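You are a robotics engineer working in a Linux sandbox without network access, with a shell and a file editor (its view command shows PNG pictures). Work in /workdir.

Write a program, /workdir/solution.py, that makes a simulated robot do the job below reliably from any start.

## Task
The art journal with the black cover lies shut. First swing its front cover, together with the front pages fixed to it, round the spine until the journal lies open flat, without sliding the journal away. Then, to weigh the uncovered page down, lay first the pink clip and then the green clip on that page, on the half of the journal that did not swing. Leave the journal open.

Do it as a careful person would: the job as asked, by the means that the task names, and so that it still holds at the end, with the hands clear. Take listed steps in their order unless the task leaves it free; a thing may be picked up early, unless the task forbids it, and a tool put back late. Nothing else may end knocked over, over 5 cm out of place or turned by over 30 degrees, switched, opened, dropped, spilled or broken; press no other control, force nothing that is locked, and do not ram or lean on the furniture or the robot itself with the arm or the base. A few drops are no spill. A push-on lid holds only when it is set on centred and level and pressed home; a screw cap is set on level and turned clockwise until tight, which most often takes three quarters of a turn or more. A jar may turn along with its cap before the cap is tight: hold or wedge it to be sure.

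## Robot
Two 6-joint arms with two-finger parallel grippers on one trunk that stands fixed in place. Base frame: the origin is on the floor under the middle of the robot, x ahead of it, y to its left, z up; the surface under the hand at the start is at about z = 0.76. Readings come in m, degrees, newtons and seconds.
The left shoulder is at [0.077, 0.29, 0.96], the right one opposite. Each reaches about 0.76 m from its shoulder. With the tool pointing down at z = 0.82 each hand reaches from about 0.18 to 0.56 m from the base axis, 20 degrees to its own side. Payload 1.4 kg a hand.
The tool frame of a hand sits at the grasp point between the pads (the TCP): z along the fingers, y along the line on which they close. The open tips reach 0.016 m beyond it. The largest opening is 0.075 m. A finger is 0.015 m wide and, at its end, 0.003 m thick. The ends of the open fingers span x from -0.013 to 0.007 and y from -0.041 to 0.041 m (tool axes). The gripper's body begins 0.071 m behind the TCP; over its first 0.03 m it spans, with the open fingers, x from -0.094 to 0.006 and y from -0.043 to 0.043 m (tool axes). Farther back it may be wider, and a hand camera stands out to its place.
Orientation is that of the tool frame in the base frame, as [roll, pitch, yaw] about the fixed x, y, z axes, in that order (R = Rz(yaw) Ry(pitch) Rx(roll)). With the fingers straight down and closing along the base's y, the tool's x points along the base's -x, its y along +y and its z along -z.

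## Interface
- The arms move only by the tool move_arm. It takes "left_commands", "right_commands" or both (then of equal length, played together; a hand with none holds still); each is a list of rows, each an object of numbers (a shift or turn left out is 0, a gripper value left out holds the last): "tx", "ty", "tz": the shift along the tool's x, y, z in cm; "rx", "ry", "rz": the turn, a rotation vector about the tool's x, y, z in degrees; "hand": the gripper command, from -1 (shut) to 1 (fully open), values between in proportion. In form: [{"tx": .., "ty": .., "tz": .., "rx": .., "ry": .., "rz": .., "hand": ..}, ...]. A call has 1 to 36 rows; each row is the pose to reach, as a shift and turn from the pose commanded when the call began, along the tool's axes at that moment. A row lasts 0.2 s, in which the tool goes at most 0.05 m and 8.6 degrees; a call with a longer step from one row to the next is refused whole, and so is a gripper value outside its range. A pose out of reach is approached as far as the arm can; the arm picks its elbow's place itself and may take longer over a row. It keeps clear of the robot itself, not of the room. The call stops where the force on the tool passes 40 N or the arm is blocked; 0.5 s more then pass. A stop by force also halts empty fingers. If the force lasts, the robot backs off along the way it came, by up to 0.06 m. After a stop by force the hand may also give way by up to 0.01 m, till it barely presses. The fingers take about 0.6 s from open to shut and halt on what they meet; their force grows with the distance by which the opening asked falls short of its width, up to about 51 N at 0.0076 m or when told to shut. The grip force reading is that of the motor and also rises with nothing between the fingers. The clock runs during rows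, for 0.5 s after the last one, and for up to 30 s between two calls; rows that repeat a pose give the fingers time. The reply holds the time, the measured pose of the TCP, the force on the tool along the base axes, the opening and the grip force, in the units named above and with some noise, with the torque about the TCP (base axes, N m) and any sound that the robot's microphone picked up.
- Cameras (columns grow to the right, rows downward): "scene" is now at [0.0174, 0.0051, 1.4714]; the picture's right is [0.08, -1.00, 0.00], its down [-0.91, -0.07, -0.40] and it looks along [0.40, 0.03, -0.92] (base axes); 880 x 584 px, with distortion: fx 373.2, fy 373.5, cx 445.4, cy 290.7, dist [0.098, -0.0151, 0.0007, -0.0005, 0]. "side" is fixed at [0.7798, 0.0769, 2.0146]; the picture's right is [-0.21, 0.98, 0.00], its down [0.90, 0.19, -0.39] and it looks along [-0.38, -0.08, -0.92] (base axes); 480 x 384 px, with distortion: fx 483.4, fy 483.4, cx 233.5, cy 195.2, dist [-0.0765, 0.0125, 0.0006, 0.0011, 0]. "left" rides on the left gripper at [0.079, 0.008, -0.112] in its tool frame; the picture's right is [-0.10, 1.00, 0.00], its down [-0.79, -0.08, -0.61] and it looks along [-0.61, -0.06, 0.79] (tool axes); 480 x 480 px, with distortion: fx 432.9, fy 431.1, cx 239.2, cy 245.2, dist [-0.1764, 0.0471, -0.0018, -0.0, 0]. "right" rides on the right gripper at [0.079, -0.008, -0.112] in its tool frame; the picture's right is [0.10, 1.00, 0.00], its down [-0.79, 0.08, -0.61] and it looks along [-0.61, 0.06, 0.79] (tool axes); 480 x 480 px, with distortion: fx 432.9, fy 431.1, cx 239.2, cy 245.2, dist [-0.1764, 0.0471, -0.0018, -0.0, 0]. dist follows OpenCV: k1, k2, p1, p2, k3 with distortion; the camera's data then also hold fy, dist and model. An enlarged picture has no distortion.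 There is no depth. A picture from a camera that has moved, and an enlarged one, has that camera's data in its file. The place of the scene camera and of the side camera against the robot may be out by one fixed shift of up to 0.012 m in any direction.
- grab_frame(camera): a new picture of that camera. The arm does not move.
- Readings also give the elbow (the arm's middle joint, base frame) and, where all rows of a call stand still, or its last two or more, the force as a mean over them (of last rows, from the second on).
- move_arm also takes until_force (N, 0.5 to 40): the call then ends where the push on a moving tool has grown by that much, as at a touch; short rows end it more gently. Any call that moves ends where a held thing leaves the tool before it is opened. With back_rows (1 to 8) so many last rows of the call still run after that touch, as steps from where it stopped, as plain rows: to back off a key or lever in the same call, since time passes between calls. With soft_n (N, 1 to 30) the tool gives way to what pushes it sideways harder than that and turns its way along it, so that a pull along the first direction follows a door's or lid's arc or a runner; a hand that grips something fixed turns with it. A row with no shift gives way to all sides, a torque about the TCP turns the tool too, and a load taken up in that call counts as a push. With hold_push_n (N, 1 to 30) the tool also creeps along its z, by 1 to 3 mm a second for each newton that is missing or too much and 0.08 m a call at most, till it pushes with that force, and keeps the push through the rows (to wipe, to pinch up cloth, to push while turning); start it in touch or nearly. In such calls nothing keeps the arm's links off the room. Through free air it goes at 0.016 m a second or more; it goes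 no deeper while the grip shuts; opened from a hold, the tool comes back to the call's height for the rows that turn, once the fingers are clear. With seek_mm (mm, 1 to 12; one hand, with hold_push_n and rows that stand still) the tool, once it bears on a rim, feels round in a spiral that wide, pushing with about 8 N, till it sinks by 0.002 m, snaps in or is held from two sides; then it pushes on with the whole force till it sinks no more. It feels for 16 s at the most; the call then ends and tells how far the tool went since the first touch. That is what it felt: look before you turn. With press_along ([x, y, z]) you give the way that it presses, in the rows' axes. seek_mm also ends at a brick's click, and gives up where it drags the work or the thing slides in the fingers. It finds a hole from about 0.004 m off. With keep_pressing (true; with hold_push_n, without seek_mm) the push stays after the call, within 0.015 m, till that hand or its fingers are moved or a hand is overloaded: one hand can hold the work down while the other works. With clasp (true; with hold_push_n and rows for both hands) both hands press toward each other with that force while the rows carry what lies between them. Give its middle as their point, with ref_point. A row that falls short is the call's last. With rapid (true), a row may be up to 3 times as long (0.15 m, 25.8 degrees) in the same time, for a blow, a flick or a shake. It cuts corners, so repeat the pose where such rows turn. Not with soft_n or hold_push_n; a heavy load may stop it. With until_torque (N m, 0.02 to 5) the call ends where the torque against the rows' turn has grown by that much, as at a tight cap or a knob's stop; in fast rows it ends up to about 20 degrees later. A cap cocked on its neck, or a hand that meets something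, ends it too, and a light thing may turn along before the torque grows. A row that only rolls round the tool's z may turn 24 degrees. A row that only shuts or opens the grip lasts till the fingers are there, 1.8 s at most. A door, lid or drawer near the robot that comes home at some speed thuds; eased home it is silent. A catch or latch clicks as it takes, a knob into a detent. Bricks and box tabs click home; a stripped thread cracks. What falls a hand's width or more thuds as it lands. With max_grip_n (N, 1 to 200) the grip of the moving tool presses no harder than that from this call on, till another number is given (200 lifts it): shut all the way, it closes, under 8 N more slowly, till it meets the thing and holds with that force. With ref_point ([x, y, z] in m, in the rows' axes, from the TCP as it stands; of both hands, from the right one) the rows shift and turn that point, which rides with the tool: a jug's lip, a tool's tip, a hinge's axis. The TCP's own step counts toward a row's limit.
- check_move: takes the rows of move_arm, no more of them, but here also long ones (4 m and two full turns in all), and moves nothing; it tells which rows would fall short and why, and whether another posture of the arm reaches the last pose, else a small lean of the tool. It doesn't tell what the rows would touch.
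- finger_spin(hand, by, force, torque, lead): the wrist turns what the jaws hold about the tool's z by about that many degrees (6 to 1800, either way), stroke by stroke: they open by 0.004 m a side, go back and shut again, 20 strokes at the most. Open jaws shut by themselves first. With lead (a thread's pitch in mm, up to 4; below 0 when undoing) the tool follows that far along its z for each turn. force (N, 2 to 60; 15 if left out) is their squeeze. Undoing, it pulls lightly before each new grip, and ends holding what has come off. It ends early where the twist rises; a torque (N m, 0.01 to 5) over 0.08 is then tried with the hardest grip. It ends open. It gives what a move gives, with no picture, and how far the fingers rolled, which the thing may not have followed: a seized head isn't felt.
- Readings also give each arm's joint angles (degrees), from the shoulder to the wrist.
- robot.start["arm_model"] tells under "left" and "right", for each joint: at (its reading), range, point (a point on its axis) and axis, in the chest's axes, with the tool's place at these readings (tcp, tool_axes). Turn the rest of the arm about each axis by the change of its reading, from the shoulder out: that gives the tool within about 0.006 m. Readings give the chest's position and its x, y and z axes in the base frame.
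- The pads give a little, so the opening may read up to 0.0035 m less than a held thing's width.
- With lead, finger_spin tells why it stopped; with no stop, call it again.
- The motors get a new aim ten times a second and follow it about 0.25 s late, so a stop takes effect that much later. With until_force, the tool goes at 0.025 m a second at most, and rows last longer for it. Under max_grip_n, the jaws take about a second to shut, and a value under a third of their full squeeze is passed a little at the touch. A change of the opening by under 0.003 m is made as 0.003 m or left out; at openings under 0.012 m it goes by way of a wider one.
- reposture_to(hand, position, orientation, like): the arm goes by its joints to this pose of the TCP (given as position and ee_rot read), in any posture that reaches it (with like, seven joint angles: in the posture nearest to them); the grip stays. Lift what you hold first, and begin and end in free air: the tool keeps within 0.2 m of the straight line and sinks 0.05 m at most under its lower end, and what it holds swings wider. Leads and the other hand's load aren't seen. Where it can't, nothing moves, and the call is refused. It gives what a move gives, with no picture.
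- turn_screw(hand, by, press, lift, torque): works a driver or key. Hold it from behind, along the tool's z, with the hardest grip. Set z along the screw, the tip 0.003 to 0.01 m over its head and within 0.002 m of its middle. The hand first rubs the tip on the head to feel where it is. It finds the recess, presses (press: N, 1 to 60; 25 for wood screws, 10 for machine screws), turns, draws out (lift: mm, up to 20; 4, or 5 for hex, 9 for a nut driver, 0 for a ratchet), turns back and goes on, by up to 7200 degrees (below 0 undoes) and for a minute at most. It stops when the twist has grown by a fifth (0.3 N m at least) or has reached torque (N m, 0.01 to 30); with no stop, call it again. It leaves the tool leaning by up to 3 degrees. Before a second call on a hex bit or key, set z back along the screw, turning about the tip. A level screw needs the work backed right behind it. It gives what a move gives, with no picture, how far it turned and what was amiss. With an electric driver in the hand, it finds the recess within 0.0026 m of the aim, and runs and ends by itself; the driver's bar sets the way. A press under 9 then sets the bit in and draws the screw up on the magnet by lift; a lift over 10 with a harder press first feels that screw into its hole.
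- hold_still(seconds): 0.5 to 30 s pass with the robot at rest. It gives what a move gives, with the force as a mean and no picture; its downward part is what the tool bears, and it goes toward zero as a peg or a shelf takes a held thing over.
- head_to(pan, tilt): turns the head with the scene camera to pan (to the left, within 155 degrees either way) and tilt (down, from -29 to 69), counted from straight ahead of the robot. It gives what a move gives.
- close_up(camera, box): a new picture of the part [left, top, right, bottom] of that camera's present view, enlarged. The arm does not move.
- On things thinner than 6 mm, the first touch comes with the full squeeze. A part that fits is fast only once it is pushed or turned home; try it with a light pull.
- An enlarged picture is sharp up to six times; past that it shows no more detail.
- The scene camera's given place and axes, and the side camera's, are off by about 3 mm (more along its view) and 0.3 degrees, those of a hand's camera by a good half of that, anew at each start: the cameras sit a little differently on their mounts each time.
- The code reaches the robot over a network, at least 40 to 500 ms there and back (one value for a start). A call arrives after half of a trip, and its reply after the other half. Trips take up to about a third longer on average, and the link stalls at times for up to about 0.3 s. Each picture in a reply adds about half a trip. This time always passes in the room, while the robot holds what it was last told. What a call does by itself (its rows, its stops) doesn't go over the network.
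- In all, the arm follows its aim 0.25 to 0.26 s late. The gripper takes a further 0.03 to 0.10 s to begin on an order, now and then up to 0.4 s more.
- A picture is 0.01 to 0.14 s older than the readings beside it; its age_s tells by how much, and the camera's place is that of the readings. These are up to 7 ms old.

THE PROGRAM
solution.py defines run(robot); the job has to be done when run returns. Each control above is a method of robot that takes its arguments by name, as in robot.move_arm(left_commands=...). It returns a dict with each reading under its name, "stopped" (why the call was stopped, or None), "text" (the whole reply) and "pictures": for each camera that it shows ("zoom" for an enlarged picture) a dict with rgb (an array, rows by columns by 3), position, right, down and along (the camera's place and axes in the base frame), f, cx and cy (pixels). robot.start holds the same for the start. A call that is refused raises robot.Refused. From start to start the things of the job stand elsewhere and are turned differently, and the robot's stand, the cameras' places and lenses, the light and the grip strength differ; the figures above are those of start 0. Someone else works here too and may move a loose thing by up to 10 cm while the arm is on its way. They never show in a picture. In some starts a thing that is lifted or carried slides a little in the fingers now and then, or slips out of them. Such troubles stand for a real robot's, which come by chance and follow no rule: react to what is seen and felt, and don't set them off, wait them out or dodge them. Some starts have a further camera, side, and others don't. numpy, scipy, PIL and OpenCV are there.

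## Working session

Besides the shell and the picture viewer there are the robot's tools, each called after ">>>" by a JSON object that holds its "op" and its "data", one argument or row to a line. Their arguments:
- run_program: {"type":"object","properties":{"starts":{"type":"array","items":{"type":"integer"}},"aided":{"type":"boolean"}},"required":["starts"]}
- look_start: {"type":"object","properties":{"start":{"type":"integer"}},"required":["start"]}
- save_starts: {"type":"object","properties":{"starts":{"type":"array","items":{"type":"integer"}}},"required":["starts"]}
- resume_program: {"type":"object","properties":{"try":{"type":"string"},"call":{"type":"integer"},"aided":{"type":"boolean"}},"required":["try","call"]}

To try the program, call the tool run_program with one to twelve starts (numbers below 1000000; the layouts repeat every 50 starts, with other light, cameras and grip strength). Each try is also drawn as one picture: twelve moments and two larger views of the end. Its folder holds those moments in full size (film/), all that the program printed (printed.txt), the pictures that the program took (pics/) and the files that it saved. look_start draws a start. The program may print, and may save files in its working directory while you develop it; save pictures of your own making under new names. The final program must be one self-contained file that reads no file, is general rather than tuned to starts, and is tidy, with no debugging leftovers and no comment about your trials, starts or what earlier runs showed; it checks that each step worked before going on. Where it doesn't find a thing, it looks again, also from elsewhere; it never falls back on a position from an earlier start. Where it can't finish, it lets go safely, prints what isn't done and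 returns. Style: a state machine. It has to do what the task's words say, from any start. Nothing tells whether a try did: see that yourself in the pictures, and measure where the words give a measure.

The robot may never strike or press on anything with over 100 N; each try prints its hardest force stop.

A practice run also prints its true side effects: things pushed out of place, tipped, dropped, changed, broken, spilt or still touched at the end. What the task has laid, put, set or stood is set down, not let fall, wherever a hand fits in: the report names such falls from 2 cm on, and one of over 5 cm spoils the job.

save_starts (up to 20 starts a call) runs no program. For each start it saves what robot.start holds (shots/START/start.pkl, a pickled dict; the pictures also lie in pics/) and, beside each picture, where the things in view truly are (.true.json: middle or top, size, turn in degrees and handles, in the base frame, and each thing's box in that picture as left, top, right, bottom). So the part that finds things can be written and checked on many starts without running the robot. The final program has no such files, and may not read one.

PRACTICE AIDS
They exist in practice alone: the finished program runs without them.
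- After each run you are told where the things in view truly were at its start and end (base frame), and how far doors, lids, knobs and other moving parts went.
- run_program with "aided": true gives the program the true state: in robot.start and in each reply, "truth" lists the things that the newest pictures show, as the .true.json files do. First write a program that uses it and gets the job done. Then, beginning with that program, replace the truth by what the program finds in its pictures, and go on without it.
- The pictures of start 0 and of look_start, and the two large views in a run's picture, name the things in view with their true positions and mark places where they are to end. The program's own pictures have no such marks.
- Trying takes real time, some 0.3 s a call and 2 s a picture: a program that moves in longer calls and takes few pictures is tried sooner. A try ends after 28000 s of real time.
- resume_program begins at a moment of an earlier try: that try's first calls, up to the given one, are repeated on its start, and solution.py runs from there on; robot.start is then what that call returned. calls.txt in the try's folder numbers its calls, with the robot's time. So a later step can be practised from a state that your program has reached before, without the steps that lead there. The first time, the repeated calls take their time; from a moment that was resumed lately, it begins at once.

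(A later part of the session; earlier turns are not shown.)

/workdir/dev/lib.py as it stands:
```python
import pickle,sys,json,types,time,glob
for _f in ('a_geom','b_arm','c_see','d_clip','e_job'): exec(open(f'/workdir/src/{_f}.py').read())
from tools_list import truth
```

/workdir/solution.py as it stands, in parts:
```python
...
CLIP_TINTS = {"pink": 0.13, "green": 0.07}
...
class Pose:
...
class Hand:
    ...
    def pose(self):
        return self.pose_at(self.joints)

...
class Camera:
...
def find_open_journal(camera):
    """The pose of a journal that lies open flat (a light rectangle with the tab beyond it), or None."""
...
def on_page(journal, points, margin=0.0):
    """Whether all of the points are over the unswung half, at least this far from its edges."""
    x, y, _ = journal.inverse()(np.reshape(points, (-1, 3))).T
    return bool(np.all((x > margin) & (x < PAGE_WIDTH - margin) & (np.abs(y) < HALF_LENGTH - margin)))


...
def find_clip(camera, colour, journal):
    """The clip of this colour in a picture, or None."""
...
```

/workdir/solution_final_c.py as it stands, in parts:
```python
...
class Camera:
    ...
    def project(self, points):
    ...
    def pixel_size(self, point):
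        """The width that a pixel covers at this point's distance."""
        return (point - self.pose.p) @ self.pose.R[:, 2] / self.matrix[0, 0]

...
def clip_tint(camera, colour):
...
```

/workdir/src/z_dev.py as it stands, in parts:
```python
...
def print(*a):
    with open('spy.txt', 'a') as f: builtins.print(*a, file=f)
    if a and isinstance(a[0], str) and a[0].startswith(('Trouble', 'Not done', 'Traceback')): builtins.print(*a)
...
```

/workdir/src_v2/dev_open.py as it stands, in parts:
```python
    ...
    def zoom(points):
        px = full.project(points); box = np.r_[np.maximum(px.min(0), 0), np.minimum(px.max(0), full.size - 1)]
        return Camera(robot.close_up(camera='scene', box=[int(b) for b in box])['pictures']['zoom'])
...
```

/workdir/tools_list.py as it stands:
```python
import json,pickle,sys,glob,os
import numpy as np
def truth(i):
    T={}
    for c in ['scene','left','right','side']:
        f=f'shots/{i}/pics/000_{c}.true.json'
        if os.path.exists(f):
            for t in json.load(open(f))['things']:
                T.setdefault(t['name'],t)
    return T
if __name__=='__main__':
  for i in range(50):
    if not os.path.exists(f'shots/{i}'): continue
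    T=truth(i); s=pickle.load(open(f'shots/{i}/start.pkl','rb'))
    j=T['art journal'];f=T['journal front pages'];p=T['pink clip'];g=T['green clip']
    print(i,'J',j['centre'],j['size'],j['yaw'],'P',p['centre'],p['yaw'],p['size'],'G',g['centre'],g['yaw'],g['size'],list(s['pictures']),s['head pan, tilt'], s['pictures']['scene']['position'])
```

>>> {"op": "run_program", "data": {
  "starts": [501,507,514,522,527,534,536,539,541,547]
}}

```text
start 501: the program ran to its end; ended at 143 s after 103 calls; force stops 0; side effects: none; picture: runs/035_start501/film.png
truly, at the start (base frame, m): journal front pages middle [0.602, 0.009, 0.777], turned to -0.0 degrees (shut 0.0, open 183.0); pink clip middle [0.532, -0.152, 0.768], turned -160.0 degrees; art journal middle [0.604, 0.006, 0.767], turned -135.0 degrees; green clip middle [0.438, -0.199, 0.768], turned -26.0 degrees; green clip jaw middle [0.441, -0.201, 0.778], turned to -0.0 degrees (shut 0.0, open 34.0); pink clip jaw middle [0.53, -0.153, 0.778], turned to -0.0 degrees (shut 0.0, open 34.0); pen cap middle [0.507, -0.315, 0.769], turned -175.0 degrees; written journal page middle [0.603, 0.01, 0.773], turned to -0.0 degrees (shut 0.0, open 181.0); blank journal page middle [0.603, 0.01, 0.773], turned to -0.0 degrees (shut 0.0, open 181.0); ballpoint pen middle [0.575, -0.308, 0.768], turned -175.0 degrees
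truly, at the end (base frame, m): journal front pages middle [0.701, 0.107, 0.767], turned to 182.1 degrees (shut 0.0, open 183.0); pink clip middle [0.62, -0.031, 0.782], turned -154.0 degrees; art journal middle [0.605, 0.01, 0.767], turned -136.0 degrees; green clip middle [0.567, 0.027, 0.781], turned 31.0 degrees; kraft art board middle [0.337, -0.486, 0.761], turned -42.0 degrees; pen cap middle [0.507, -0.315, 0.769], turned -175.0 degrees; wooden stamp middle [0.237, -0.619, 0.773], turned -138.0 degrees; paint towel middle [0.545, -0.445, 0.774], its own corners [[0.576, -0.337, 0.766], [0.565, -0.339, 0.772], [0.555, -0.332, 0.776], [0.58, -0.342, 0.783]], 27% lying open; wooden stamp middle [0.29, -0.672, 0.773], turned -131.0 degrees; ballpoint pen middle [0.575, -0.308, 0.768], turned -175.0 degrees; heat tool middle [0.477, -0.689, 0.784], turned 163.0 degrees
truly, parts that move: journal front pages turns from 0 (shut) to 183 (open) degrees: -0 at the start, -0 to 182.1 on the way, 182.1 at the end; green clip jaw turns from 0 (shut) to 34 (open) degrees: -0 at the start, -0 to -0 on the way, -0 at the end; pink clip jaw turns from 0 (shut) to 34 (open) degrees: -0 at the start, -0 to -0 on the way, -0 at the end; written journal page turns from 0 (shut) to 181 (open) degrees: -0 at the start, -0 to -0 on the way, -0 at the end; blank journal page turns from 0 (shut) to 181 (open) degrees: -0 at the start, -0 to -0 on the way, -0 at the end; stamp case lid turns from 0 (shut) to 175 (open) degrees: -0 at the start, -0 to -0 on the way, -0 at the end
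Trouble in pick: the green clip is not where it was
The journal is open, both clips are on it.

start 507: the program ran to its end; ended at 150 s after 90 calls; force stops 0; side effects: none; picture: runs/035_start507/film.png
truly, at the start (base frame, m): journal front pages middle [0.567, 0.044, 0.777], turned to -0.0 degrees (shut 0.0, open 183.0); pink clip middle [0.385, -0.037, 0.768], turned 147.0 degrees; art journal middle [0.568, 0.042, 0.767], turned -135.0 degrees; green clip middle [0.476, -0.148, 0.768], turned 170.0 degrees; pink clip jaw middle [0.383, -0.036, 0.778], turned to -0.0 degrees (shut 0.0, open 34.0); green clip jaw middle [0.473, -0.147, 0.778], turned to -0.0 degrees (shut 0.0, open 34.0); pen cap middle [0.471, -0.28, 0.769], turned -175.0 degrees; ballpoint pen middle [0.539, -0.272, 0.768], turned -175.0 degrees; written journal page middle [0.568, 0.045, 0.773], turned to -0.0 degrees (shut 0.0, open 181.0); blank journal page middle [0.568, 0.045, 0.773], turned to -0.0 degrees (shut 0.0, open 181.0); kraft art board middle [0.302, -0.45, 0.761], turned -42.0 degrees; paint towel middle [0.51, -0.409, 0.774], its own corners [[0.541, -0.301, 0.766], [0.53, -0.304, 0.772], [0.519, -0.296, 0.776], [0.544, -0.306, 0.783]], 27% lying open
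truly, at the end (base frame, m): journal front pages middle [0.665, 0.141, 0.767], turned to 182.1 degrees (shut 0.0, open 183.0); pink clip middle [0.591, 0.008, 0.782], turned -150.0 degrees; art journal middle [0.569, 0.043, 0.767], turned -135.0 degrees; green clip middle [0.534, 0.063, 0.781], turned -142.0 degrees; kraft art board middle [0.302, -0.45, 0.761], turned -42.0 degrees; wooden stamp middle [0.202, -0.583, 0.773], turned -138.0 degrees; paint towel middle [0.51, -0.409, 0.774], its own corners [[0.541, -0.301, 0.766], [0.53, -0.304, 0.772], [0.519, -0.296, 0.776], [0.544, -0.306, 0.783]], 27% lying open; pen cap middle [0.471, -0.28, 0.769], turned -175.0 degrees; wooden stamp middle [0.255, -0.636, 0.773], turned -131.0 degrees; heat tool middle [0.442, -0.654, 0.784], turned 163.0 degrees; ballpoint pen middle [0.539, -0.272, 0.768], turned -175.0 degrees; blue clip jaw middle [0.349, -0.766, 0.778], turned to -0.0 degrees (shut 0.0, open 34.0); blue clip middle [0.347, -0.764, 0.768], turned -51.0 degrees
truly, parts that move: journal front pages turns from 0 (shut) to 183 (open) degrees: -0 at the start, -0 to 182.1 on the way, 182.1 at the end; pink clip jaw turns from 0 (shut) to 34 (open) degrees: -0 at the start, -0 to -0 on the way, -0 at the end; green clip jaw turns from 0 (shut) to 34 (open) degrees: -0 at the start, -0 to -0 on the way, -0 at the end; written journal page turns from 0 (shut) to 181 (open) degrees: -0 at the start, -0 to -0 on the way, -0 at the end; blank journal page turns from 0 (shut) to 181 (open) degrees: -0 at the start, -0 to -0 on the way, -0 at the end; blue clip jaw turns from 0 (shut) to 34 (open) degrees: -0 at the start, -0 to -0 on the way, -0 at the end; stamp case lid turns from 0 (shut) to 175 (open) degrees: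 -0 at the start, -0 to -0 on the way, -0 at the end
The journal is open, both clips are on it.

start 514: the program ran to its end; ended at 152 s after 98 calls; force stops 0; side effects: none; picture: runs/035_start514/film.png
truly, at the start (base frame, m): journal front pages middle [0.532, 0.009, 0.777], turned to -0.0 degrees (shut 0.0, open 183.0); pink clip middle [0.447, -0.157, 0.768], turned 147.0 degrees; art journal middle [0.533, 0.007, 0.767], turned -135.0 degrees; green clip middle [0.363, -0.041, 0.768], turned -60.0 degrees; green clip jaw middle [0.365, -0.044, 0.778], turned to -0.0 degrees (shut 0.0, open 34.0); pink clip jaw middle [0.444, -0.155, 0.778], turned to -0.0 degrees (shut 0.0, open 34.0); pen cap middle [0.436, -0.315, 0.769], turned -175.0 degrees; ballpoint pen middle [0.504, -0.308, 0.768], turned -175.0 degrees; written journal page middle [0.533, 0.01, 0.773], turned to -0.0 degrees (shut 0.0, open 181.0); blank journal page middle [0.533, 0.01, 0.773], turned to -0.0 degrees (shut 0.0, open 181.0); paint towel middle [0.474, -0.445, 0.774], its own corners [[0.505, -0.337, 0.766], [0.495, -0.339, 0.772], [0.484, -0.331, 0.776], [0.509, -0.342, 0.783]], 27% lying open; kraft art board middle [0.267, -0.486, 0.761], turned -42.0 degrees
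truly, at the end (base frame, m): journal front pages middle [0.633, 0.11, 0.767], turned to 182.1 degrees (shut 0.0, open 183.0); pink clip middle [0.563, -0.022, 0.782], turned -151.0 degrees; art journal middle [0.538, 0.012, 0.767], turned -135.0 degrees; green clip middle [0.503, 0.032, 0.781], turned -143.0 degrees; kraft art board middle [0.267, -0.486, 0.761], turned -42.0 degrees; pen cap middle [0.436, -0.315, 0.769], turned -175.0 degrees; paint towel middle [0.474, -0.445, 0.774], its own corners [[0.505, -0.337, 0.766], [0.495, -0.339, 0.772], [0.484, -0.331, 0.776], [0.509, -0.342, 0.783]], 27% lying open; ballpoint pen middle [0.504, -0.308, 0.768], turned -175.0 degrees; wooden stamp middle [0.219, -0.672, 0.773], turned -131.0 degrees; heat tool middle [0.406, -0.689, 0.784], turned 163.0 degrees; cling stamp middle [0.66, -0.454, 0.769], turned -135.0 degrees
truly, parts that move: journal front pages turns from 0 (shut) to 183 (open) degrees: -0 at the start, -0 to 182.1 on the way, 182.1 at the end; green clip jaw turns from 0 (shut) to 34 (open) degrees: -0 at the start, -0 to -0 on the way, -0 at the end; pink clip jaw turns from 0 (shut) to 34 (open) degrees: -0 at the start, -0 to -0 on the way, -0 at the end; written journal page turns from 0 (shut) to 181 (open) degrees: -0 at the start, -0 to -0 on the way, -0 at the end; blank journal page turns from 0 (shut) to 181 (open) degrees: -0 at the start, -0 to -0 on the way, -0 at the end; blue clip jaw turns from 0 (shut) to 34 (open) degrees: -0 at the start, -0 to -0 on the way, -0 at the end
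Trouble in pick: the pink clip is not where it was
The journal is open, both clips are on it.

start 522: the program ran to its end; ended at 190 s after 134 calls; force stops 0; side effects: none; picture: runs/035_start522/film.png
truly, at the start (base frame, m): journal front pages middle [0.532, 0.009, 0.777], turned to -0.0 degrees (shut 0.0, open 183.0); pink clip middle [0.458, -0.088, 0.768], turned 174.0 degrees; art journal middle [0.533, 0.007, 0.767], turned -135.0 degrees; green clip middle [0.403, -0.037, 0.768], turned 62.0 degrees; green clip jaw middle [0.405, -0.034, 0.778], turned to -0.0 degrees (shut 0.0, open 34.0); pink clip jaw middle [0.454, -0.088, 0.778], turned to -0.0 degrees (shut 0.0, open 34.0); pen cap middle [0.436, -0.315, 0.769], turned -175.0 degrees; written journal page middle [0.533, 0.01, 0.773], turned to -0.0 degrees (shut 0.0, open 181.0); blank journal page middle [0.533, 0.01, 0.773], turned to -0.0 degrees (shut 0.0, open 181.0); ballpoint pen middle [0.504, -0.308, 0.768], turned -175.0 degrees; paint towel middle [0.474, -0.445, 0.774], its own corners [[0.505, -0.337, 0.766], [0.495, -0.339, 0.772], [0.484, -0.331, 0.776], [0.509, -0.342, 0.783]], 27% lying open; kraft art board middle [0.267, -0.486, 0.761], turned -42.0 degrees
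truly, at the end (base frame, m): journal front pages middle [0.629, 0.107, 0.767], turned to 182.1 degrees (shut 0.0, open 183.0); pink clip middle [0.559, -0.027, 0.782], turned -153.0 degrees; art journal middle [0.534, 0.008, 0.767], turned -135.0 degrees; green clip middle [0.494, 0.026, 0.781], turned 36.0 degrees; kraft art board middle [0.267, -0.486, 0.761], turned -42.0 degrees; pen cap middle [0.436, -0.315, 0.769], turned -175.0 degrees; paint towel middle [0.474, -0.445, 0.774], its own corners [[0.505, -0.337, 0.766], [0.495, -0.339, 0.772], [0.484, -0.331, 0.776], [0.509, -0.342, 0.783]], 27% lying open; ballpoint pen middle [0.504, -0.308, 0.768], turned -175.0 degrees; wooden stamp middle [0.219, -0.672, 0.773], turned -131.0 degrees; heat tool middle [0.406, -0.689, 0.784], turned 163.0 degrees; cling stamp middle [0.66, -0.454, 0.769], turned -135.0 degrees
truly, parts that move: journal front pages turns from 0 (shut) to 183 (open) degrees: -0 at the start, -0 to 182.1 on the way, 182.1 at the end; green clip jaw turns from 0 (shut) to 34 (open) degrees: -0 at the start, -0 to -0 on the way, -0 at the end; pink clip jaw turns from 0 (shut) to 34 (open) degrees: -0 at the start, -0 to -0 on the way, -0 at the end; written journal page turns from 0 (shut) to 181 (open) degrees: -0 at the start, -0 to -0 on the way, -0 at the end; blank journal page turns from 0 (shut) to 181 (open) degrees: -0 at the start, -0 to -0 on the way, -0 at the end; stamp case lid turns from 0 (shut) to 175 (open) degrees: -0 at the start, -0 to -0 on the way, -0 at the end
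Trouble in pick: the green clip is not where it was
The journal is open, both clips are on it.

start 527: the program ran to its end; ended at 218 s after 122 calls; force stops 0; side effects: none; picture: runs/035_start527/film.png
truly, at the start (base frame, m): journal front pages middle [0.532, 0.009, 0.777], turned to -0.0 degrees (shut 0.0, open 183.0); pink clip middle [0.407, -0.095, 0.768], turned -127.0 degrees; art journal middle [0.533, 0.007, 0.767], turned -135.0 degrees; green clip middle [0.501, -0.127, 0.768], turned 2.0 degrees; pink clip jaw middle [0.405, -0.097, 0.778], turned to -0.0 degrees (shut 0.0, open 34.0); green clip jaw middle [0.504, -0.127, 0.778], turned to -0.0 degrees (shut 0.0, open 34.0); pen cap middle [0.436, -0.315, 0.769], turned -175.0 degrees; written journal page middle [0.533, 0.01, 0.773], turned to -0.0 degrees (shut 0.0, open 181.0); blank journal page middle [0.533, 0.01, 0.773], turned to -0.0 degrees (shut 0.0, open 181.0); ballpoint pen middle [0.504, -0.308, 0.768], turned -175.0 degrees; kraft art board middle [0.267, -0.486, 0.761], turned -42.0 degrees; paint towel middle [0.474, -0.445, 0.774], its own corners [[0.505, -0.337, 0.766], [0.495, -0.339, 0.772], [0.484, -0.331, 0.776], [0.509, -0.342, 0.783]], 27% lying open
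truly, at the end (base frame, m): journal front pages middle [0.629, 0.106, 0.767], turned to 182.1 degrees (shut 0.0, open 183.0); pink clip middle [0.556, -0.031, 0.782], turned -151.0 degrees; art journal middle [0.534, 0.008, 0.767], turned -135.0 degrees; green clip middle [0.498, 0.024, 0.781], turned 38.0 degrees; kraft art board middle [0.267, -0.486, 0.761], turned -42.0 degrees; pen cap middle [0.436, -0.315, 0.769], turned -175.0 degrees; paint towel middle [0.474, -0.445, 0.774], its own corners [[0.505, -0.337, 0.766], [0.495, -0.339, 0.772], [0.484, -0.331, 0.776], [0.509, -0.342, 0.783]], 27% lying open; ballpoint pen middle [0.504, -0.308, 0.768], turned -175.0 degrees; wooden stamp middle [0.166, -0.619, 0.773], turned -138.0 degrees; wooden stamp middle [0.219, -0.672, 0.773], turned -131.0 degrees; heat tool middle [0.406, -0.689, 0.784], turned 163.0 degrees; cling stamp middle [0.66, -0.454, 0.769], turned -135.0 degrees; blue clip middle [0.311, -0.799, 0.768], turned -51.0 degrees
truly, parts that move: journal front pages turns from 0 (shut) to 183 (open) degrees: -0 at the start, -0 to 182.1 on the way, 182.1 at the end; pink clip jaw turns from 0 (shut) to 34 (open) degrees: -0 at the start, -0 to -0 on the way, -0 at the end; green clip jaw turns from 0 (shut) to 34 (open) degrees: -0 at the start, -0 to 0.3 on the way, -0 at the end; written journal page turns from 0 (shut) to 181 (open) degrees: -0 at the start, -0 to -0 on the way, -0 at the end; blank journal page turns from 0 (shut) to 181 (open) degrees: -0 at the start, -0 to -0 on the way, -0 at the end; blue clip jaw turns from 0 (shut) to 34 (open) degrees: -0 at the start, -0 to -0 on the way, -0 at the end; stamp case lid turns from 0 (shut) to 175 (open) degrees: -0 at the start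, -0 to -0 on the way, -0 at the end
Trouble in carry: the right arm stopped: stopped in row 5 (right hand): the held thing left the tool; the commanded pose is now the measured one
The journal is open, both clips are on it.

start 534: the program ran to its end; ended at 152 s after 99 calls; force stops 0; side effects: none; picture: runs/035_start534/film.png
truly, at the start (base frame, m): journal front pages middle [0.496, 0.044, 0.777], turned to -0.0 degrees (shut 0.0, open 183.0); pink clip middle [0.275, -0.029, 0.768], turned 40.0 degrees; art journal middle [0.498, 0.042, 0.767], turned -135.0 degrees; green clip middle [0.427, -0.127, 0.768], turned 39.0 degrees; pink clip jaw middle [0.277, -0.027, 0.778], turned to -0.0 degrees (shut 0.0, open 34.0); green clip jaw middle [0.429, -0.125, 0.778], turned to -0.0 degrees (shut 0.0, open 34.0); pen cap middle [0.4, -0.28, 0.769], turned -175.0 degrees; written journal page middle [0.497, 0.045, 0.773], turned to -0.0 degrees (shut 0.0, open 181.0); blank journal page middle [0.497, 0.045, 0.773], turned to -0.0 degrees (shut 0.0, open 181.0); ballpoint pen middle [0.469, -0.272, 0.768], turned -175.0 degrees; paint towel middle [0.439, -0.41, 0.774], its own corners [[0.47, -0.301, 0.766], [0.459, -0.304, 0.772], [0.449, -0.296, 0.776], [0.474, -0.307, 0.783]], 27% lying open; kraft art board middle [0.231, -0.45, 0.761], turned -42.0 degrees
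truly, at the end (base frame, m): journal front pages middle [0.595, 0.14, 0.768], turned to 182.1 degrees (shut 0.0, open 183.0); pink clip middle [0.511, 0.005, 0.782], turned 29.0 degrees; art journal middle [0.5, 0.042, 0.767], turned -135.0 degrees; green clip middle [0.459, 0.061, 0.781], turned 43.0 degrees; kraft art board middle [0.231, -0.45, 0.761], turned -42.0 degrees; paint towel middle [0.439, -0.41, 0.774], its own corners [[0.47, -0.301, 0.766], [0.459, -0.304, 0.772], [0.449, -0.296, 0.776], [0.474, -0.307, 0.783]], 27% lying open; pen cap middle [0.4, -0.28, 0.769], turned -175.0 degrees; ballpoint pen middle [0.469, -0.272, 0.768], turned -175.0 degrees; heat tool switch middle [0.396, -0.662, 0.812], slid to 0.0 (shut 0.0, open 0.012); wooden stamp middle [0.131, -0.583, 0.773], turned -138.0 degrees; heat tool middle [0.371, -0.654, 0.784], turned 163.0 degrees; wooden stamp middle [0.184, -0.636, 0.773], turned -131.0 degrees; wooden stamp middle [0.117, -0.668, 0.773], turned -129.0 degrees; cling stamp middle [0.624, -0.418, 0.769], turned -135.0 degrees; wooden stamp middle [0.17, -0.721, 0.773], turned -143.0 degrees; stamp case lid middle [0.643, -0.502, 0.784], turned to -0.0 degrees (shut 0.0, open 175.0)
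truly, parts that move: journal front pages turns from 0 (shut) to 183 (open) degrees: -0 at the start, -0 to 182.1 on the way, 182.1 at the end; pink clip jaw turns from 0 (shut) to 34 (open) degrees: -0 at the start, -0 to -0 on the way, -0 at the end; green clip jaw turns from 0 (shut) to 34 (open) degrees: -0 at the start, -0 to -0 on the way, -0 at the end; written journal page turns from 0 (shut) to 181 (open) degrees: -0 at the start, -0 to -0 on the way, -0 at the end; blank journal page turns from 0 (shut) to 181 (open) degrees: -0 at the start, -0 to -0 on the way, -0 at the end; heat tool switch slides from 0 (shut) to 12 (open) mm: 0 at the start, 0 to 0 on the way, 0 at the end; stamp case lid turns from 0 (shut) to 175 (open) degrees: -0 at the start, -0 to -0 on the way, -0 at the end
Trouble in pick: the pink clip is not where it was
The journal is open, both clips are on it.

start 536: the program ran to its end; ended at 242 s after 152 calls; force stops 0; side effects: none; picture: runs/035_start536/film.png
truly, at the start (base frame, m): journal front pages middle [0.606, 0.002, 0.777], turned to -0.0 degrees (shut 0.0, open 183.0); pink clip middle [0.342, -0.135, 0.768], turned 159.0 degrees; art journal middle [0.609, 0.003, 0.767], turned -46.0 degrees; green clip middle [0.411, 0.015, 0.768], turned -123.0 degrees; pink clip jaw middle [0.339, -0.134, 0.778], turned to -0.0 degrees (shut 0.0, open 34.0); green clip jaw middle [0.409, 0.012, 0.778], turned to -0.0 degrees (shut 0.0, open 34.0); pen cap middle [0.471, -0.28, 0.769], turned -175.0 degrees; ballpoint pen middle [0.539, -0.272, 0.768], turned -175.0 degrees; kraft art board middle [0.302, -0.45, 0.761], turned -42.0 degrees; paint towel middle [0.51, -0.409, 0.774], its own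 corners [[0.541, -0.301, 0.766], [0.53, -0.304, 0.772], [0.519, -0.296, 0.776], [0.544, -0.306, 0.783]], 27% lying open; written journal page middle [0.606, 0.003, 0.773], turned to -0.0 degrees (shut 0.0, open 181.0); blank journal page middle [0.606, 0.003, 0.773], turned to -0.0 degrees (shut 0.0, open 181.0)
truly, at the end (base frame, m): journal front pages middle [0.51, 0.098, 0.766], turned to 180.6 degrees (shut 0.0, open 183.0); pink clip middle [0.586, -0.059, 0.782], turned -155.0 degrees; art journal middle [0.609, 0.004, 0.767], turned -44.0 degrees; green clip middle [0.548, -0.01, 0.781], turned -148.0 degrees; kraft art board middle [0.302, -0.45, 0.761], turned -42.0 degrees; wooden stamp middle [0.202, -0.583, 0.773], turned -138.0 degrees; paint towel middle [0.51, -0.409, 0.774], its own corners [[0.541, -0.301, 0.766], [0.53, -0.304, 0.772], [0.519, -0.296, 0.776], [0.544, -0.306, 0.783]], 27% lying open; pen cap middle [0.471, -0.28, 0.769], turned -175.0 degrees; wooden stamp middle [0.255, -0.636, 0.773], turned -131.0 degrees; ballpoint pen middle [0.539, -0.272, 0.768], turned -175.0 degrees; heat tool middle [0.442, -0.654, 0.784], turned 163.0 degrees; wooden stamp middle [0.188, -0.668, 0.773], turned -129.0 degrees; wooden stamp middle [0.241, -0.721, 0.773], turned -143.0 degrees; blue clip jaw middle [0.349, -0.766, 0.778], turned to -0.0 degrees (shut 0.0, open 34.0); blue clip middle [0.347, -0.764, 0.768], turned -51.0 degrees
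truly, parts that move: journal front pages turns from 0 (shut) to 183 (open) degrees: -0 at the start, -0 to 180.6 on the way, 180.6 at the end; pink clip jaw turns from 0 (shut) to 34 (open) degrees: -0 at the start, -0 to -0 on the way, -0 at the end; green clip jaw turns from 0 (shut) to 34 (open) degrees: -0 at the start, -0 to -0 on the way, -0 at the end; written journal page turns from 0 (shut) to 181 (open) degrees: -0 at the start, -0 to -0 on the way, -0 at the end; blank journal page turns from 0 (shut) to 181 (open) degrees: -0 at the start, -0 to -0 on the way, -0 at the end; blue clip jaw turns from 0 (shut) to 34 (open) degrees: -0 at the start, -0 to -0 on the way, -0 at the end; stamp case lid turns from 0 (shut) to 175 (open) degrees: -0 at the start, -0 to -0 on the way, -0 at the end
Trouble in pick: the green clip is not where it was
The journal is open, both clips are on it.

start 539: the program ran to its end; ended at 144 s after 90 calls; force stops 0; side effects: none; picture: runs/035_start539/film.png
truly, at the start (base frame, m): journal front pages middle [0.566, -0.003, 0.777], turned to -0.0 degrees (shut 0.0, open 183.0); pink clip middle [0.386, -0.131, 0.768], turned 26.0 degrees; art journal middle [0.568, -0.006, 0.767], turned -138.0 degrees; green clip middle [0.483, -0.117, 0.768], turned -15.0 degrees; pink clip jaw middle [0.389, -0.13, 0.778], turned to -0.0 degrees (shut 0.0, open 34.0); green clip jaw middle [0.486, -0.117, 0.778], turned to -0.0 degrees (shut 0.0, open 34.0); pen cap middle [0.436, -0.315, 0.769], turned -175.0 degrees; written journal page middle [0.568, -0.002, 0.773], turned to -0.0 degrees (shut 0.0, open 181.0); blank journal page middle [0.568, -0.002, 0.773], turned to -0.0 degrees (shut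 0.0, open 181.0); ballpoint pen middle [0.504, -0.308, 0.768], turned -175.0 degrees
truly, at the end (base frame, m): journal front pages middle [0.669, 0.09, 0.768], turned to 182.1 degrees (shut 0.0, open 183.0); pink clip middle [0.593, -0.038, 0.782], turned 25.0 degrees; art journal middle [0.569, -0.003, 0.767], turned -138.0 degrees; green clip middle [0.539, 0.02, 0.781], turned 33.0 degrees; kraft art board middle [0.267, -0.486, 0.761], turned -42.0 degrees; pen cap middle [0.436, -0.315, 0.769], turned -175.0 degrees; paint towel middle [0.474, -0.445, 0.774], its own corners [[0.505, -0.337, 0.766], [0.495, -0.339, 0.772], [0.484, -0.331, 0.776], [0.509, -0.342, 0.783]], 27% lying open; ballpoint pen middle [0.504, -0.308, 0.768], turned -175.0 degrees; wooden stamp middle [0.219, -0.672, 0.773], turned -131.0 degrees; heat tool switch middle [0.432, -0.697, 0.812], slid to 0.0 (shut 0.0, open 0.012); heat tool middle [0.406, -0.689, 0.784], turned 163.0 degrees; cling stamp middle [0.66, -0.454, 0.769], turned -135.0 degrees
truly, parts that move: journal front pages turns from 0 (shut) to 183 (open) degrees: -0 at the start, -0 to 182.1 on the way, 182.1 at the end; pink clip jaw turns from 0 (shut) to 34 (open) degrees: -0 at the start, -0 to -0 on the way, -0 at the end; green clip jaw turns from 0 (shut) to 34 (open) degrees: -0 at the start, -0 to 0.9 on the way, -0 at the end; written journal page turns from 0 (shut) to 181 (open) degrees: -0 at the start, -0 to -0 on the way, -0 at the end; blank journal page turns from 0 (shut) to 181 (open) degrees: -0 at the start, -0 to -0 on the way, -0 at the end; heat tool switch slides from 0 (shut) to 12 (open) mm: 0 at the start, 0 to 0 on the way, 0 at the end
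The journal is open, both clips are on it.

start 541: the program ran to its end; ended at 167 s after 99 calls; force stops 0; side effects: none; picture: runs/035_start541/film.png
truly, at the start (base frame, m): journal front pages middle [0.603, 0.018, 0.775], turned to -0.0 degrees (shut 0.0, open 183.0); pink clip middle [0.436, -0.078, 0.768], turned 7.0 degrees; art journal middle [0.604, 0.016, 0.765], turned -138.0 degrees; green clip middle [0.47, -0.21, 0.768], turned 131.0 degrees; pink clip jaw middle [0.439, -0.077, 0.778], turned to -0.0 degrees (shut 0.0, open 34.0); green clip jaw middle [0.468, -0.208, 0.778], turned to -0.0 degrees (shut 0.0, open 34.0); pen cap middle [0.507, -0.315, 0.769], turned -175.0 degrees; written journal page middle [0.604, 0.019, 0.772], turned to -0.0 degrees (shut 0.0, open 181.0); blank journal page middle [0.604, 0.019, 0.771], turned to -0.0 degrees (shut 0.0, open 181.0); ballpoint pen middle [0.575, -0.307, 0.768], turned -175.0 degrees; kraft art board middle [0.337, -0.486, 0.761], turned -42.0 degrees
truly, at the end (base frame, m): journal front pages middle [0.704, 0.109, 0.767], turned to 180.9 degrees (shut 0.0, open 183.0); pink clip middle [0.619, -0.024, 0.78], turned 25.0 degrees; art journal middle [0.605, 0.016, 0.765], turned -138.0 degrees; green clip middle [0.566, 0.034, 0.78], turned -147.0 degrees; kraft art board middle [0.337, -0.486, 0.761], turned -42.0 degrees; wooden stamp middle [0.237, -0.619, 0.773], turned -138.0 degrees; pen cap middle [0.507, -0.315, 0.769], turned -175.0 degrees; paint towel middle [0.545, -0.445, 0.774], its own corners [[0.576, -0.337, 0.766], [0.566, -0.339, 0.772], [0.555, -0.331, 0.776], [0.58, -0.342, 0.783]], 27% lying open; wooden stamp middle [0.29,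 -0.672, 0.773], turned -131.0 degrees; ballpoint pen middle [0.575, -0.307, 0.768], turned -175.0 degrees; heat tool middle [0.477, -0.689, 0.784], turned 163.0 degrees
truly, parts that move: journal front pages turns from 0 (shut) to 183 (open) degrees: -0 at the start, -0 to 180.9 on the way, 180.9 at the end; pink clip jaw turns from 0 (shut) to 34 (open) degrees: -0 at the start, -0 to -0 on the way, -0 at the end; green clip jaw turns from 0 (shut) to 34 (open) degrees: -0 at the start, -0 to -0 on the way, -0 at the end; written journal page turns from 0 (shut) to 181 (open) degrees: -0 at the start, -0 to -0 on the way, -0 at the end; blank journal page turns from 0 (shut) to 181 (open) degrees: -0 at the start, -0 to -0 on the way, -0 at the end; stamp case lid turns from 0 (shut) to 175 (open) degrees: -0 at the start, -0 to -0 on the way, -0 at the end
Trouble in pick: the pink clip is not where it was
The journal is open, both clips are on it.

start 547: the program ran to its end; ended at 175 s after 128 calls; force stops 0; side effects: none; picture: runs/035_start547/film.png
truly, at the start (base frame, m): journal front pages middle [0.532, -0.062, 0.777], turned to -0.0 degrees (shut 0.0, open 183.0); pink clip middle [0.343, -0.111, 0.768], turned 5.0 degrees; art journal middle [0.533, -0.064, 0.767], turned -135.0 degrees; green clip middle [0.356, -0.199, 0.768], turned 106.0 degrees; green clip jaw middle [0.356, -0.196, 0.778], turned to -0.0 degrees (shut 0.0, open 34.0); pink clip jaw middle [0.346, -0.111, 0.778], turned to -0.0 degrees (shut 0.0, open 34.0); pen cap middle [0.436, -0.386, 0.769], turned -175.0 degrees; written journal page middle [0.533, -0.061, 0.773], turned to -0.0 degrees (shut 0.0, open 181.0); blank journal page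 middle [0.533, -0.061, 0.773], turned to -0.0 degrees (shut 0.0, open 181.0); ballpoint pen middle [0.504, -0.378, 0.768], turned -175.0 degrees
truly, at the end (base frame, m): journal front pages middle [0.628, 0.033, 0.767], turned to 182.1 degrees (shut 0.0, open 183.0); pink clip middle [0.551, -0.102, 0.782], turned 20.0 degrees; art journal middle [0.534, -0.066, 0.767], turned -135.0 degrees; green clip middle [0.495, -0.048, 0.781], turned -151.0 degrees; pen cap middle [0.436, -0.386, 0.769], turned -175.0 degrees; kraft art board middle [0.267, -0.556, 0.761], turned -42.0 degrees; paint towel middle [0.474, -0.516, 0.774], its own corners [[0.505, -0.407, 0.766], [0.495, -0.41, 0.772], [0.484, -0.402, 0.776], [0.509, -0.413, 0.783]], 27% lying open; ballpoint pen middle [0.504, -0.378, 0.768], turned -175.0 degrees; wooden stamp middle [0.166, -0.689, 0.773], turned -138.0 degrees; heat tool switch middle [0.432, -0.768, 0.812], slid to 0.0 (shut 0.0, open 0.012); heat tool middle [0.406, -0.76, 0.784], turned 163.0 degrees; cling stamp middle [0.66, -0.524, 0.769], turned -135.0 degrees; pink clip jaw middle [0.554, -0.1, 0.792], turned to -0.0 degrees (shut 0.0, open 34.0)
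truly, parts that move: journal front pages turns from 0 (shut) to 183 (open) degrees: -0 at the start, -0 to 182.1 on the way, 182.1 at the end; green clip jaw turns from 0 (shut) to 34 (open) degrees: -0 at the start, -0 to -0 on the way, -0 at the end; pink clip jaw turns from 0 (shut) to 34 (open) degrees: -0 at the start, -0 to -0 on the way, -0 at the end; written journal page turns from 0 (shut) to 181 (open) degrees: -0 at the start, -0 to -0 on the way, -0 at the end; blank journal page turns from 0 (shut) to 181 (open) degrees: -0 at the start, -0 to -0 on the way, -0 at the end; heat tool switch slides from 0 (shut) to 12 (open) mm: 0 at the start, 0 to 0 on the way, 0 at the end
Trouble in pick: the green clip is not where it was
The journal is open, both clips are on it.
```

```bash
cd /workdir; cat > dev/moved.py <<'EOF'
exec(open('/workdir/dev/lib.py').read())
from PIL import Image, ImageDraw
def load(f):
    d=json.load(open(f[:-4]+'.json')); d['rgb']=np.array(Image.open(f).convert('RGB')); return d
M=Image.new('RGB',(1600,560))
for i,run in enumerate(sorted(glob.glob('runs/035_*'))):
    o=run[9:]+': '; J=Pose([2,2,0],np.eye(3)); prev={}
    for f in sorted(glob.glob(run+'/pics/*zoom.png')):
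        d=load(f)
        if d['f']>1000: continue
        cam=Camera(d); j=find_open_journal(cam); J=j or J; step=[]
        if j is not None and 'open' not in prev: prev['open']=1; step.append('OPEN')
        for c in CLIP_TINTS:
            k=find_clip(cam,c,J)
            if k is None: step.append(c+' unseen'); continue
            if c in prev and np.linalg.norm((k.pose.p-prev[c])[:2])>0.006:
                step.append(f"{c} {np.linalg.norm((k.pose.p-prev[c])[:2])*1000:.0f}mm"+('->page' if on_page(J,k.points) else '')+(' side' if k.on_its_side else ''))
            prev[c]=k.pose.p
        o+='['+', '.join(step)+'] '
    print(o)
    im=Image.open(f).convert('RGB'); w,h=im.size
    im=im.crop((int(w*.15),0,int(w*.8),int(h*.75))).resize((320,280)); ImageDraw.Draw(im).text((4,4),run[14:],fill=(255,255,0)); M.paste(im,(i%5*320,i//5*280))
M.save('v/ends_035.png')
EOF
python dev/moved.py; cmp solution.py runs/035_start501/solution.py && echo same file
```

```text
start501: [] [] [OPEN] [pink 147mm->page] [green 65mm] [green 206mm->page] 
start507: [] [] [OPEN] [pink 212mm->page] [green 221mm->page] 
start514: [] [] [OPEN] [pink 57mm] [pink 231mm->page] [green 158mm->page] 
start522: [] [] [green 96mm] [] [pink 56mm] [OPEN] [pink 156mm->page] [green 205mm->page] 
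start527: [] [] [pink 42mm] [OPEN] [pink 197mm->page] [green 9mm] [green 157mm->page] 
start534: [] [] [OPEN] [pink 68mm] [pink 259mm->page] [green 190mm->page] 
start536: [] [] [green 88mm] [] [green 232mm] [OPEN] [pink 257mm->page] [green 175mm->page] 
start539: [] [] [OPEN] [pink 231mm->page] [green 148mm->page] 
start541: [] [] [OPEN] [] [pink 192mm->page] [green 264mm->page] 
start547: [pink unseen] [pink unseen] [pink unseen] [pink unseen] [pink unseen] [pink unseen] [pink unseen] [pink unseen] [] [OPEN, pink unseen] [pink unseen] [pink unseen] [pink unseen] [] [pink 210mm->page] [green 69mm] [green 252mm->page] 
same file
```

View /workdir/v/ends_035.png

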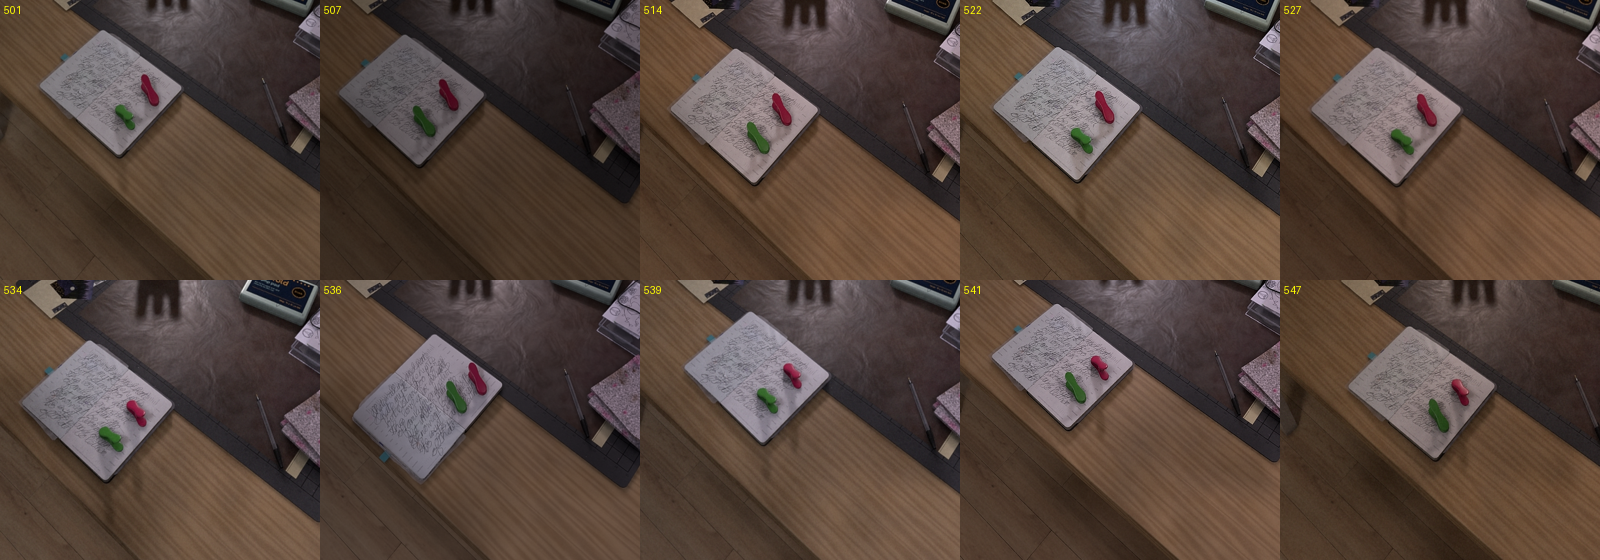

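```bash
cd /workdir; cat > dev/glare5.py <<'EOF'
exec(open('/workdir/dev/lib.py').read())
from PIL import Image
def load(f):
    d=json.load(open(f[:-4]+'.json')); d['rgb']=np.array(Image.open(f).convert('RGB')); return d
tiles=[]; J=Pose([2,2,0],np.eye(3))
z=lambda r:[f for f in sorted(glob.glob(f'runs/035_start{r}/pics/*zoom.png')) if load(f)['f']<1000]
for f,xy in [(f,(0.343,-0.111)) for f in z(547)[1:4]]+[(z(541)[2],(0.436,-0.078))]:
    pic=load(f); cam=Camera(pic); u,v=cam.project([*xy,0.77])[0].astype(int); h=int(0.05/cam.pixel_size(np.array([*xy,0.77])))
    tint=clip_tint(cam,'pink'); col=cv2.morphologyEx((tint>0.13).astype(np.uint8),cv2.MORPH_CLOSE,np.ones((5,5)))
    sl=np.s_[max(v-h,0):v+h,max(u-h,0):u+h]
    a=cv2.resize(np.asarray(pic['rgb'])[sl],(200,200),interpolation=cv2.INTER_NEAREST); b=cv2.resize(np.dstack([col[sl]*255]*3),(200,200),interpolation=cv2.INTER_NEAREST)
    tiles.append(np.vstack([a,b])); c=find_clip(cam,'pink',J)
    print(f,'area',round((col[sl]>0).sum()*cam.pixel_size(np.array([*xy,0.77]))**2*1e6),'p85',np.percentile(tint[sl][col[sl]>0],85).round(2),c and (c.pose.p.round(3),round(c.pose.heading),c.on_its_side))
a,b=z(541)[2][-12:-9],z(541)[3][-12:-9]
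for f in [f for f in sorted(glob.glob('runs/035_start541/pics/*right.png')) if a<f[-13:-10]<b][1::2]:
    pic=load(f); tiles.append(cv2.resize(pic['rgb'],(400,400))); c=find_clip(Camera(pic),'pink',J); print(f,c and (c.pose.p.round(3),round(c.pose.heading),c.on_its_side))
Image.fromarray(np.hstack(tiles)).save('v/glare.png')
EOF
python dev/glare5.py
```

```text
runs/035_start547/pics/008_zoom.png area 523 p85 0.51 None
runs/035_start547/pics/011_zoom.png area 447 p85 0.5 None
runs/035_start547/pics/014_zoom.png area 581 p85 0.49 None
runs/035_start541/pics/069_zoom.png area 797 p85 0.51 (array([ 0.438, -0.069,  0.76 ]), 7, False)
runs/035_start541/pics/073_right.png (array([ 0.434, -0.073,  0.76 ]), 11, False)
runs/035_start541/pics/076_right.png None
```

View /workdir/v/glare.png

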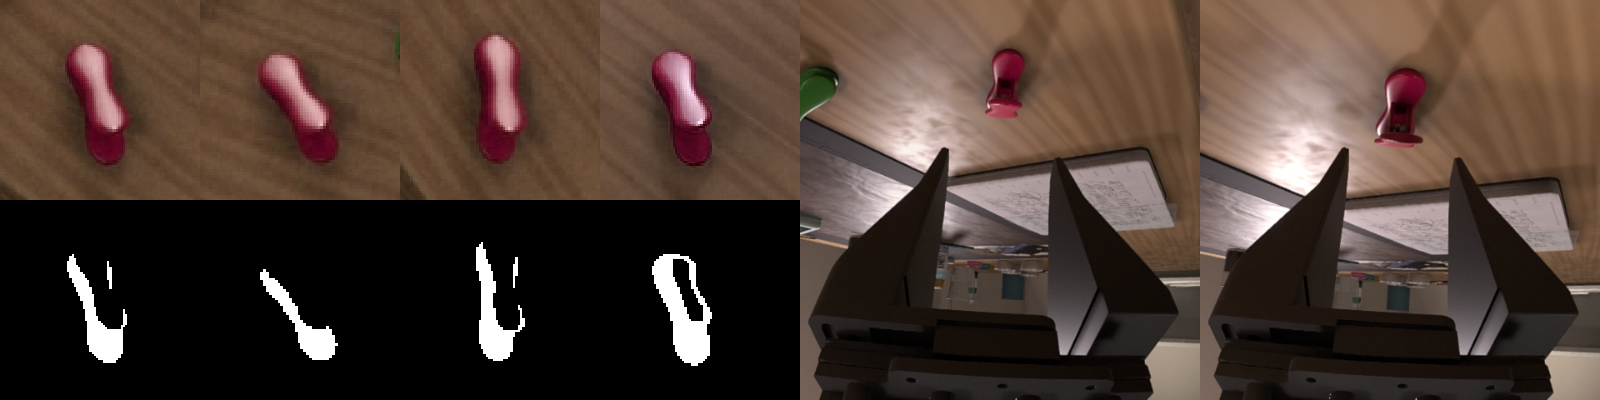

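```bash
cd /workdir; cmp solution.py runs/035_start547/solution.py && echo "same as tested"; grep -n "^import\|^from" solution.py; grep -n "print(\|[^_]open(\|pickle\|truth" solution.py; awk 'length>120' solution.py | wc -l; python -c "import solution; print(solution.run)"
```

```text
same as tested
8:from itertools import product
10:import cv2
11:import numpy as np
12:from scipy.optimize import least_squares, minimize
13:from scipy.spatial import ConvexHull
14:from scipy.spatial.transform import Rotation
952:                print(f"Trouble in {state.__name__}: {trouble}")
956:        print("Not done: " + "; ".join(missing) + "." if missing else "The journal is open, both clips are on it.")
0
<function run at 0x7f243901ede0>
```

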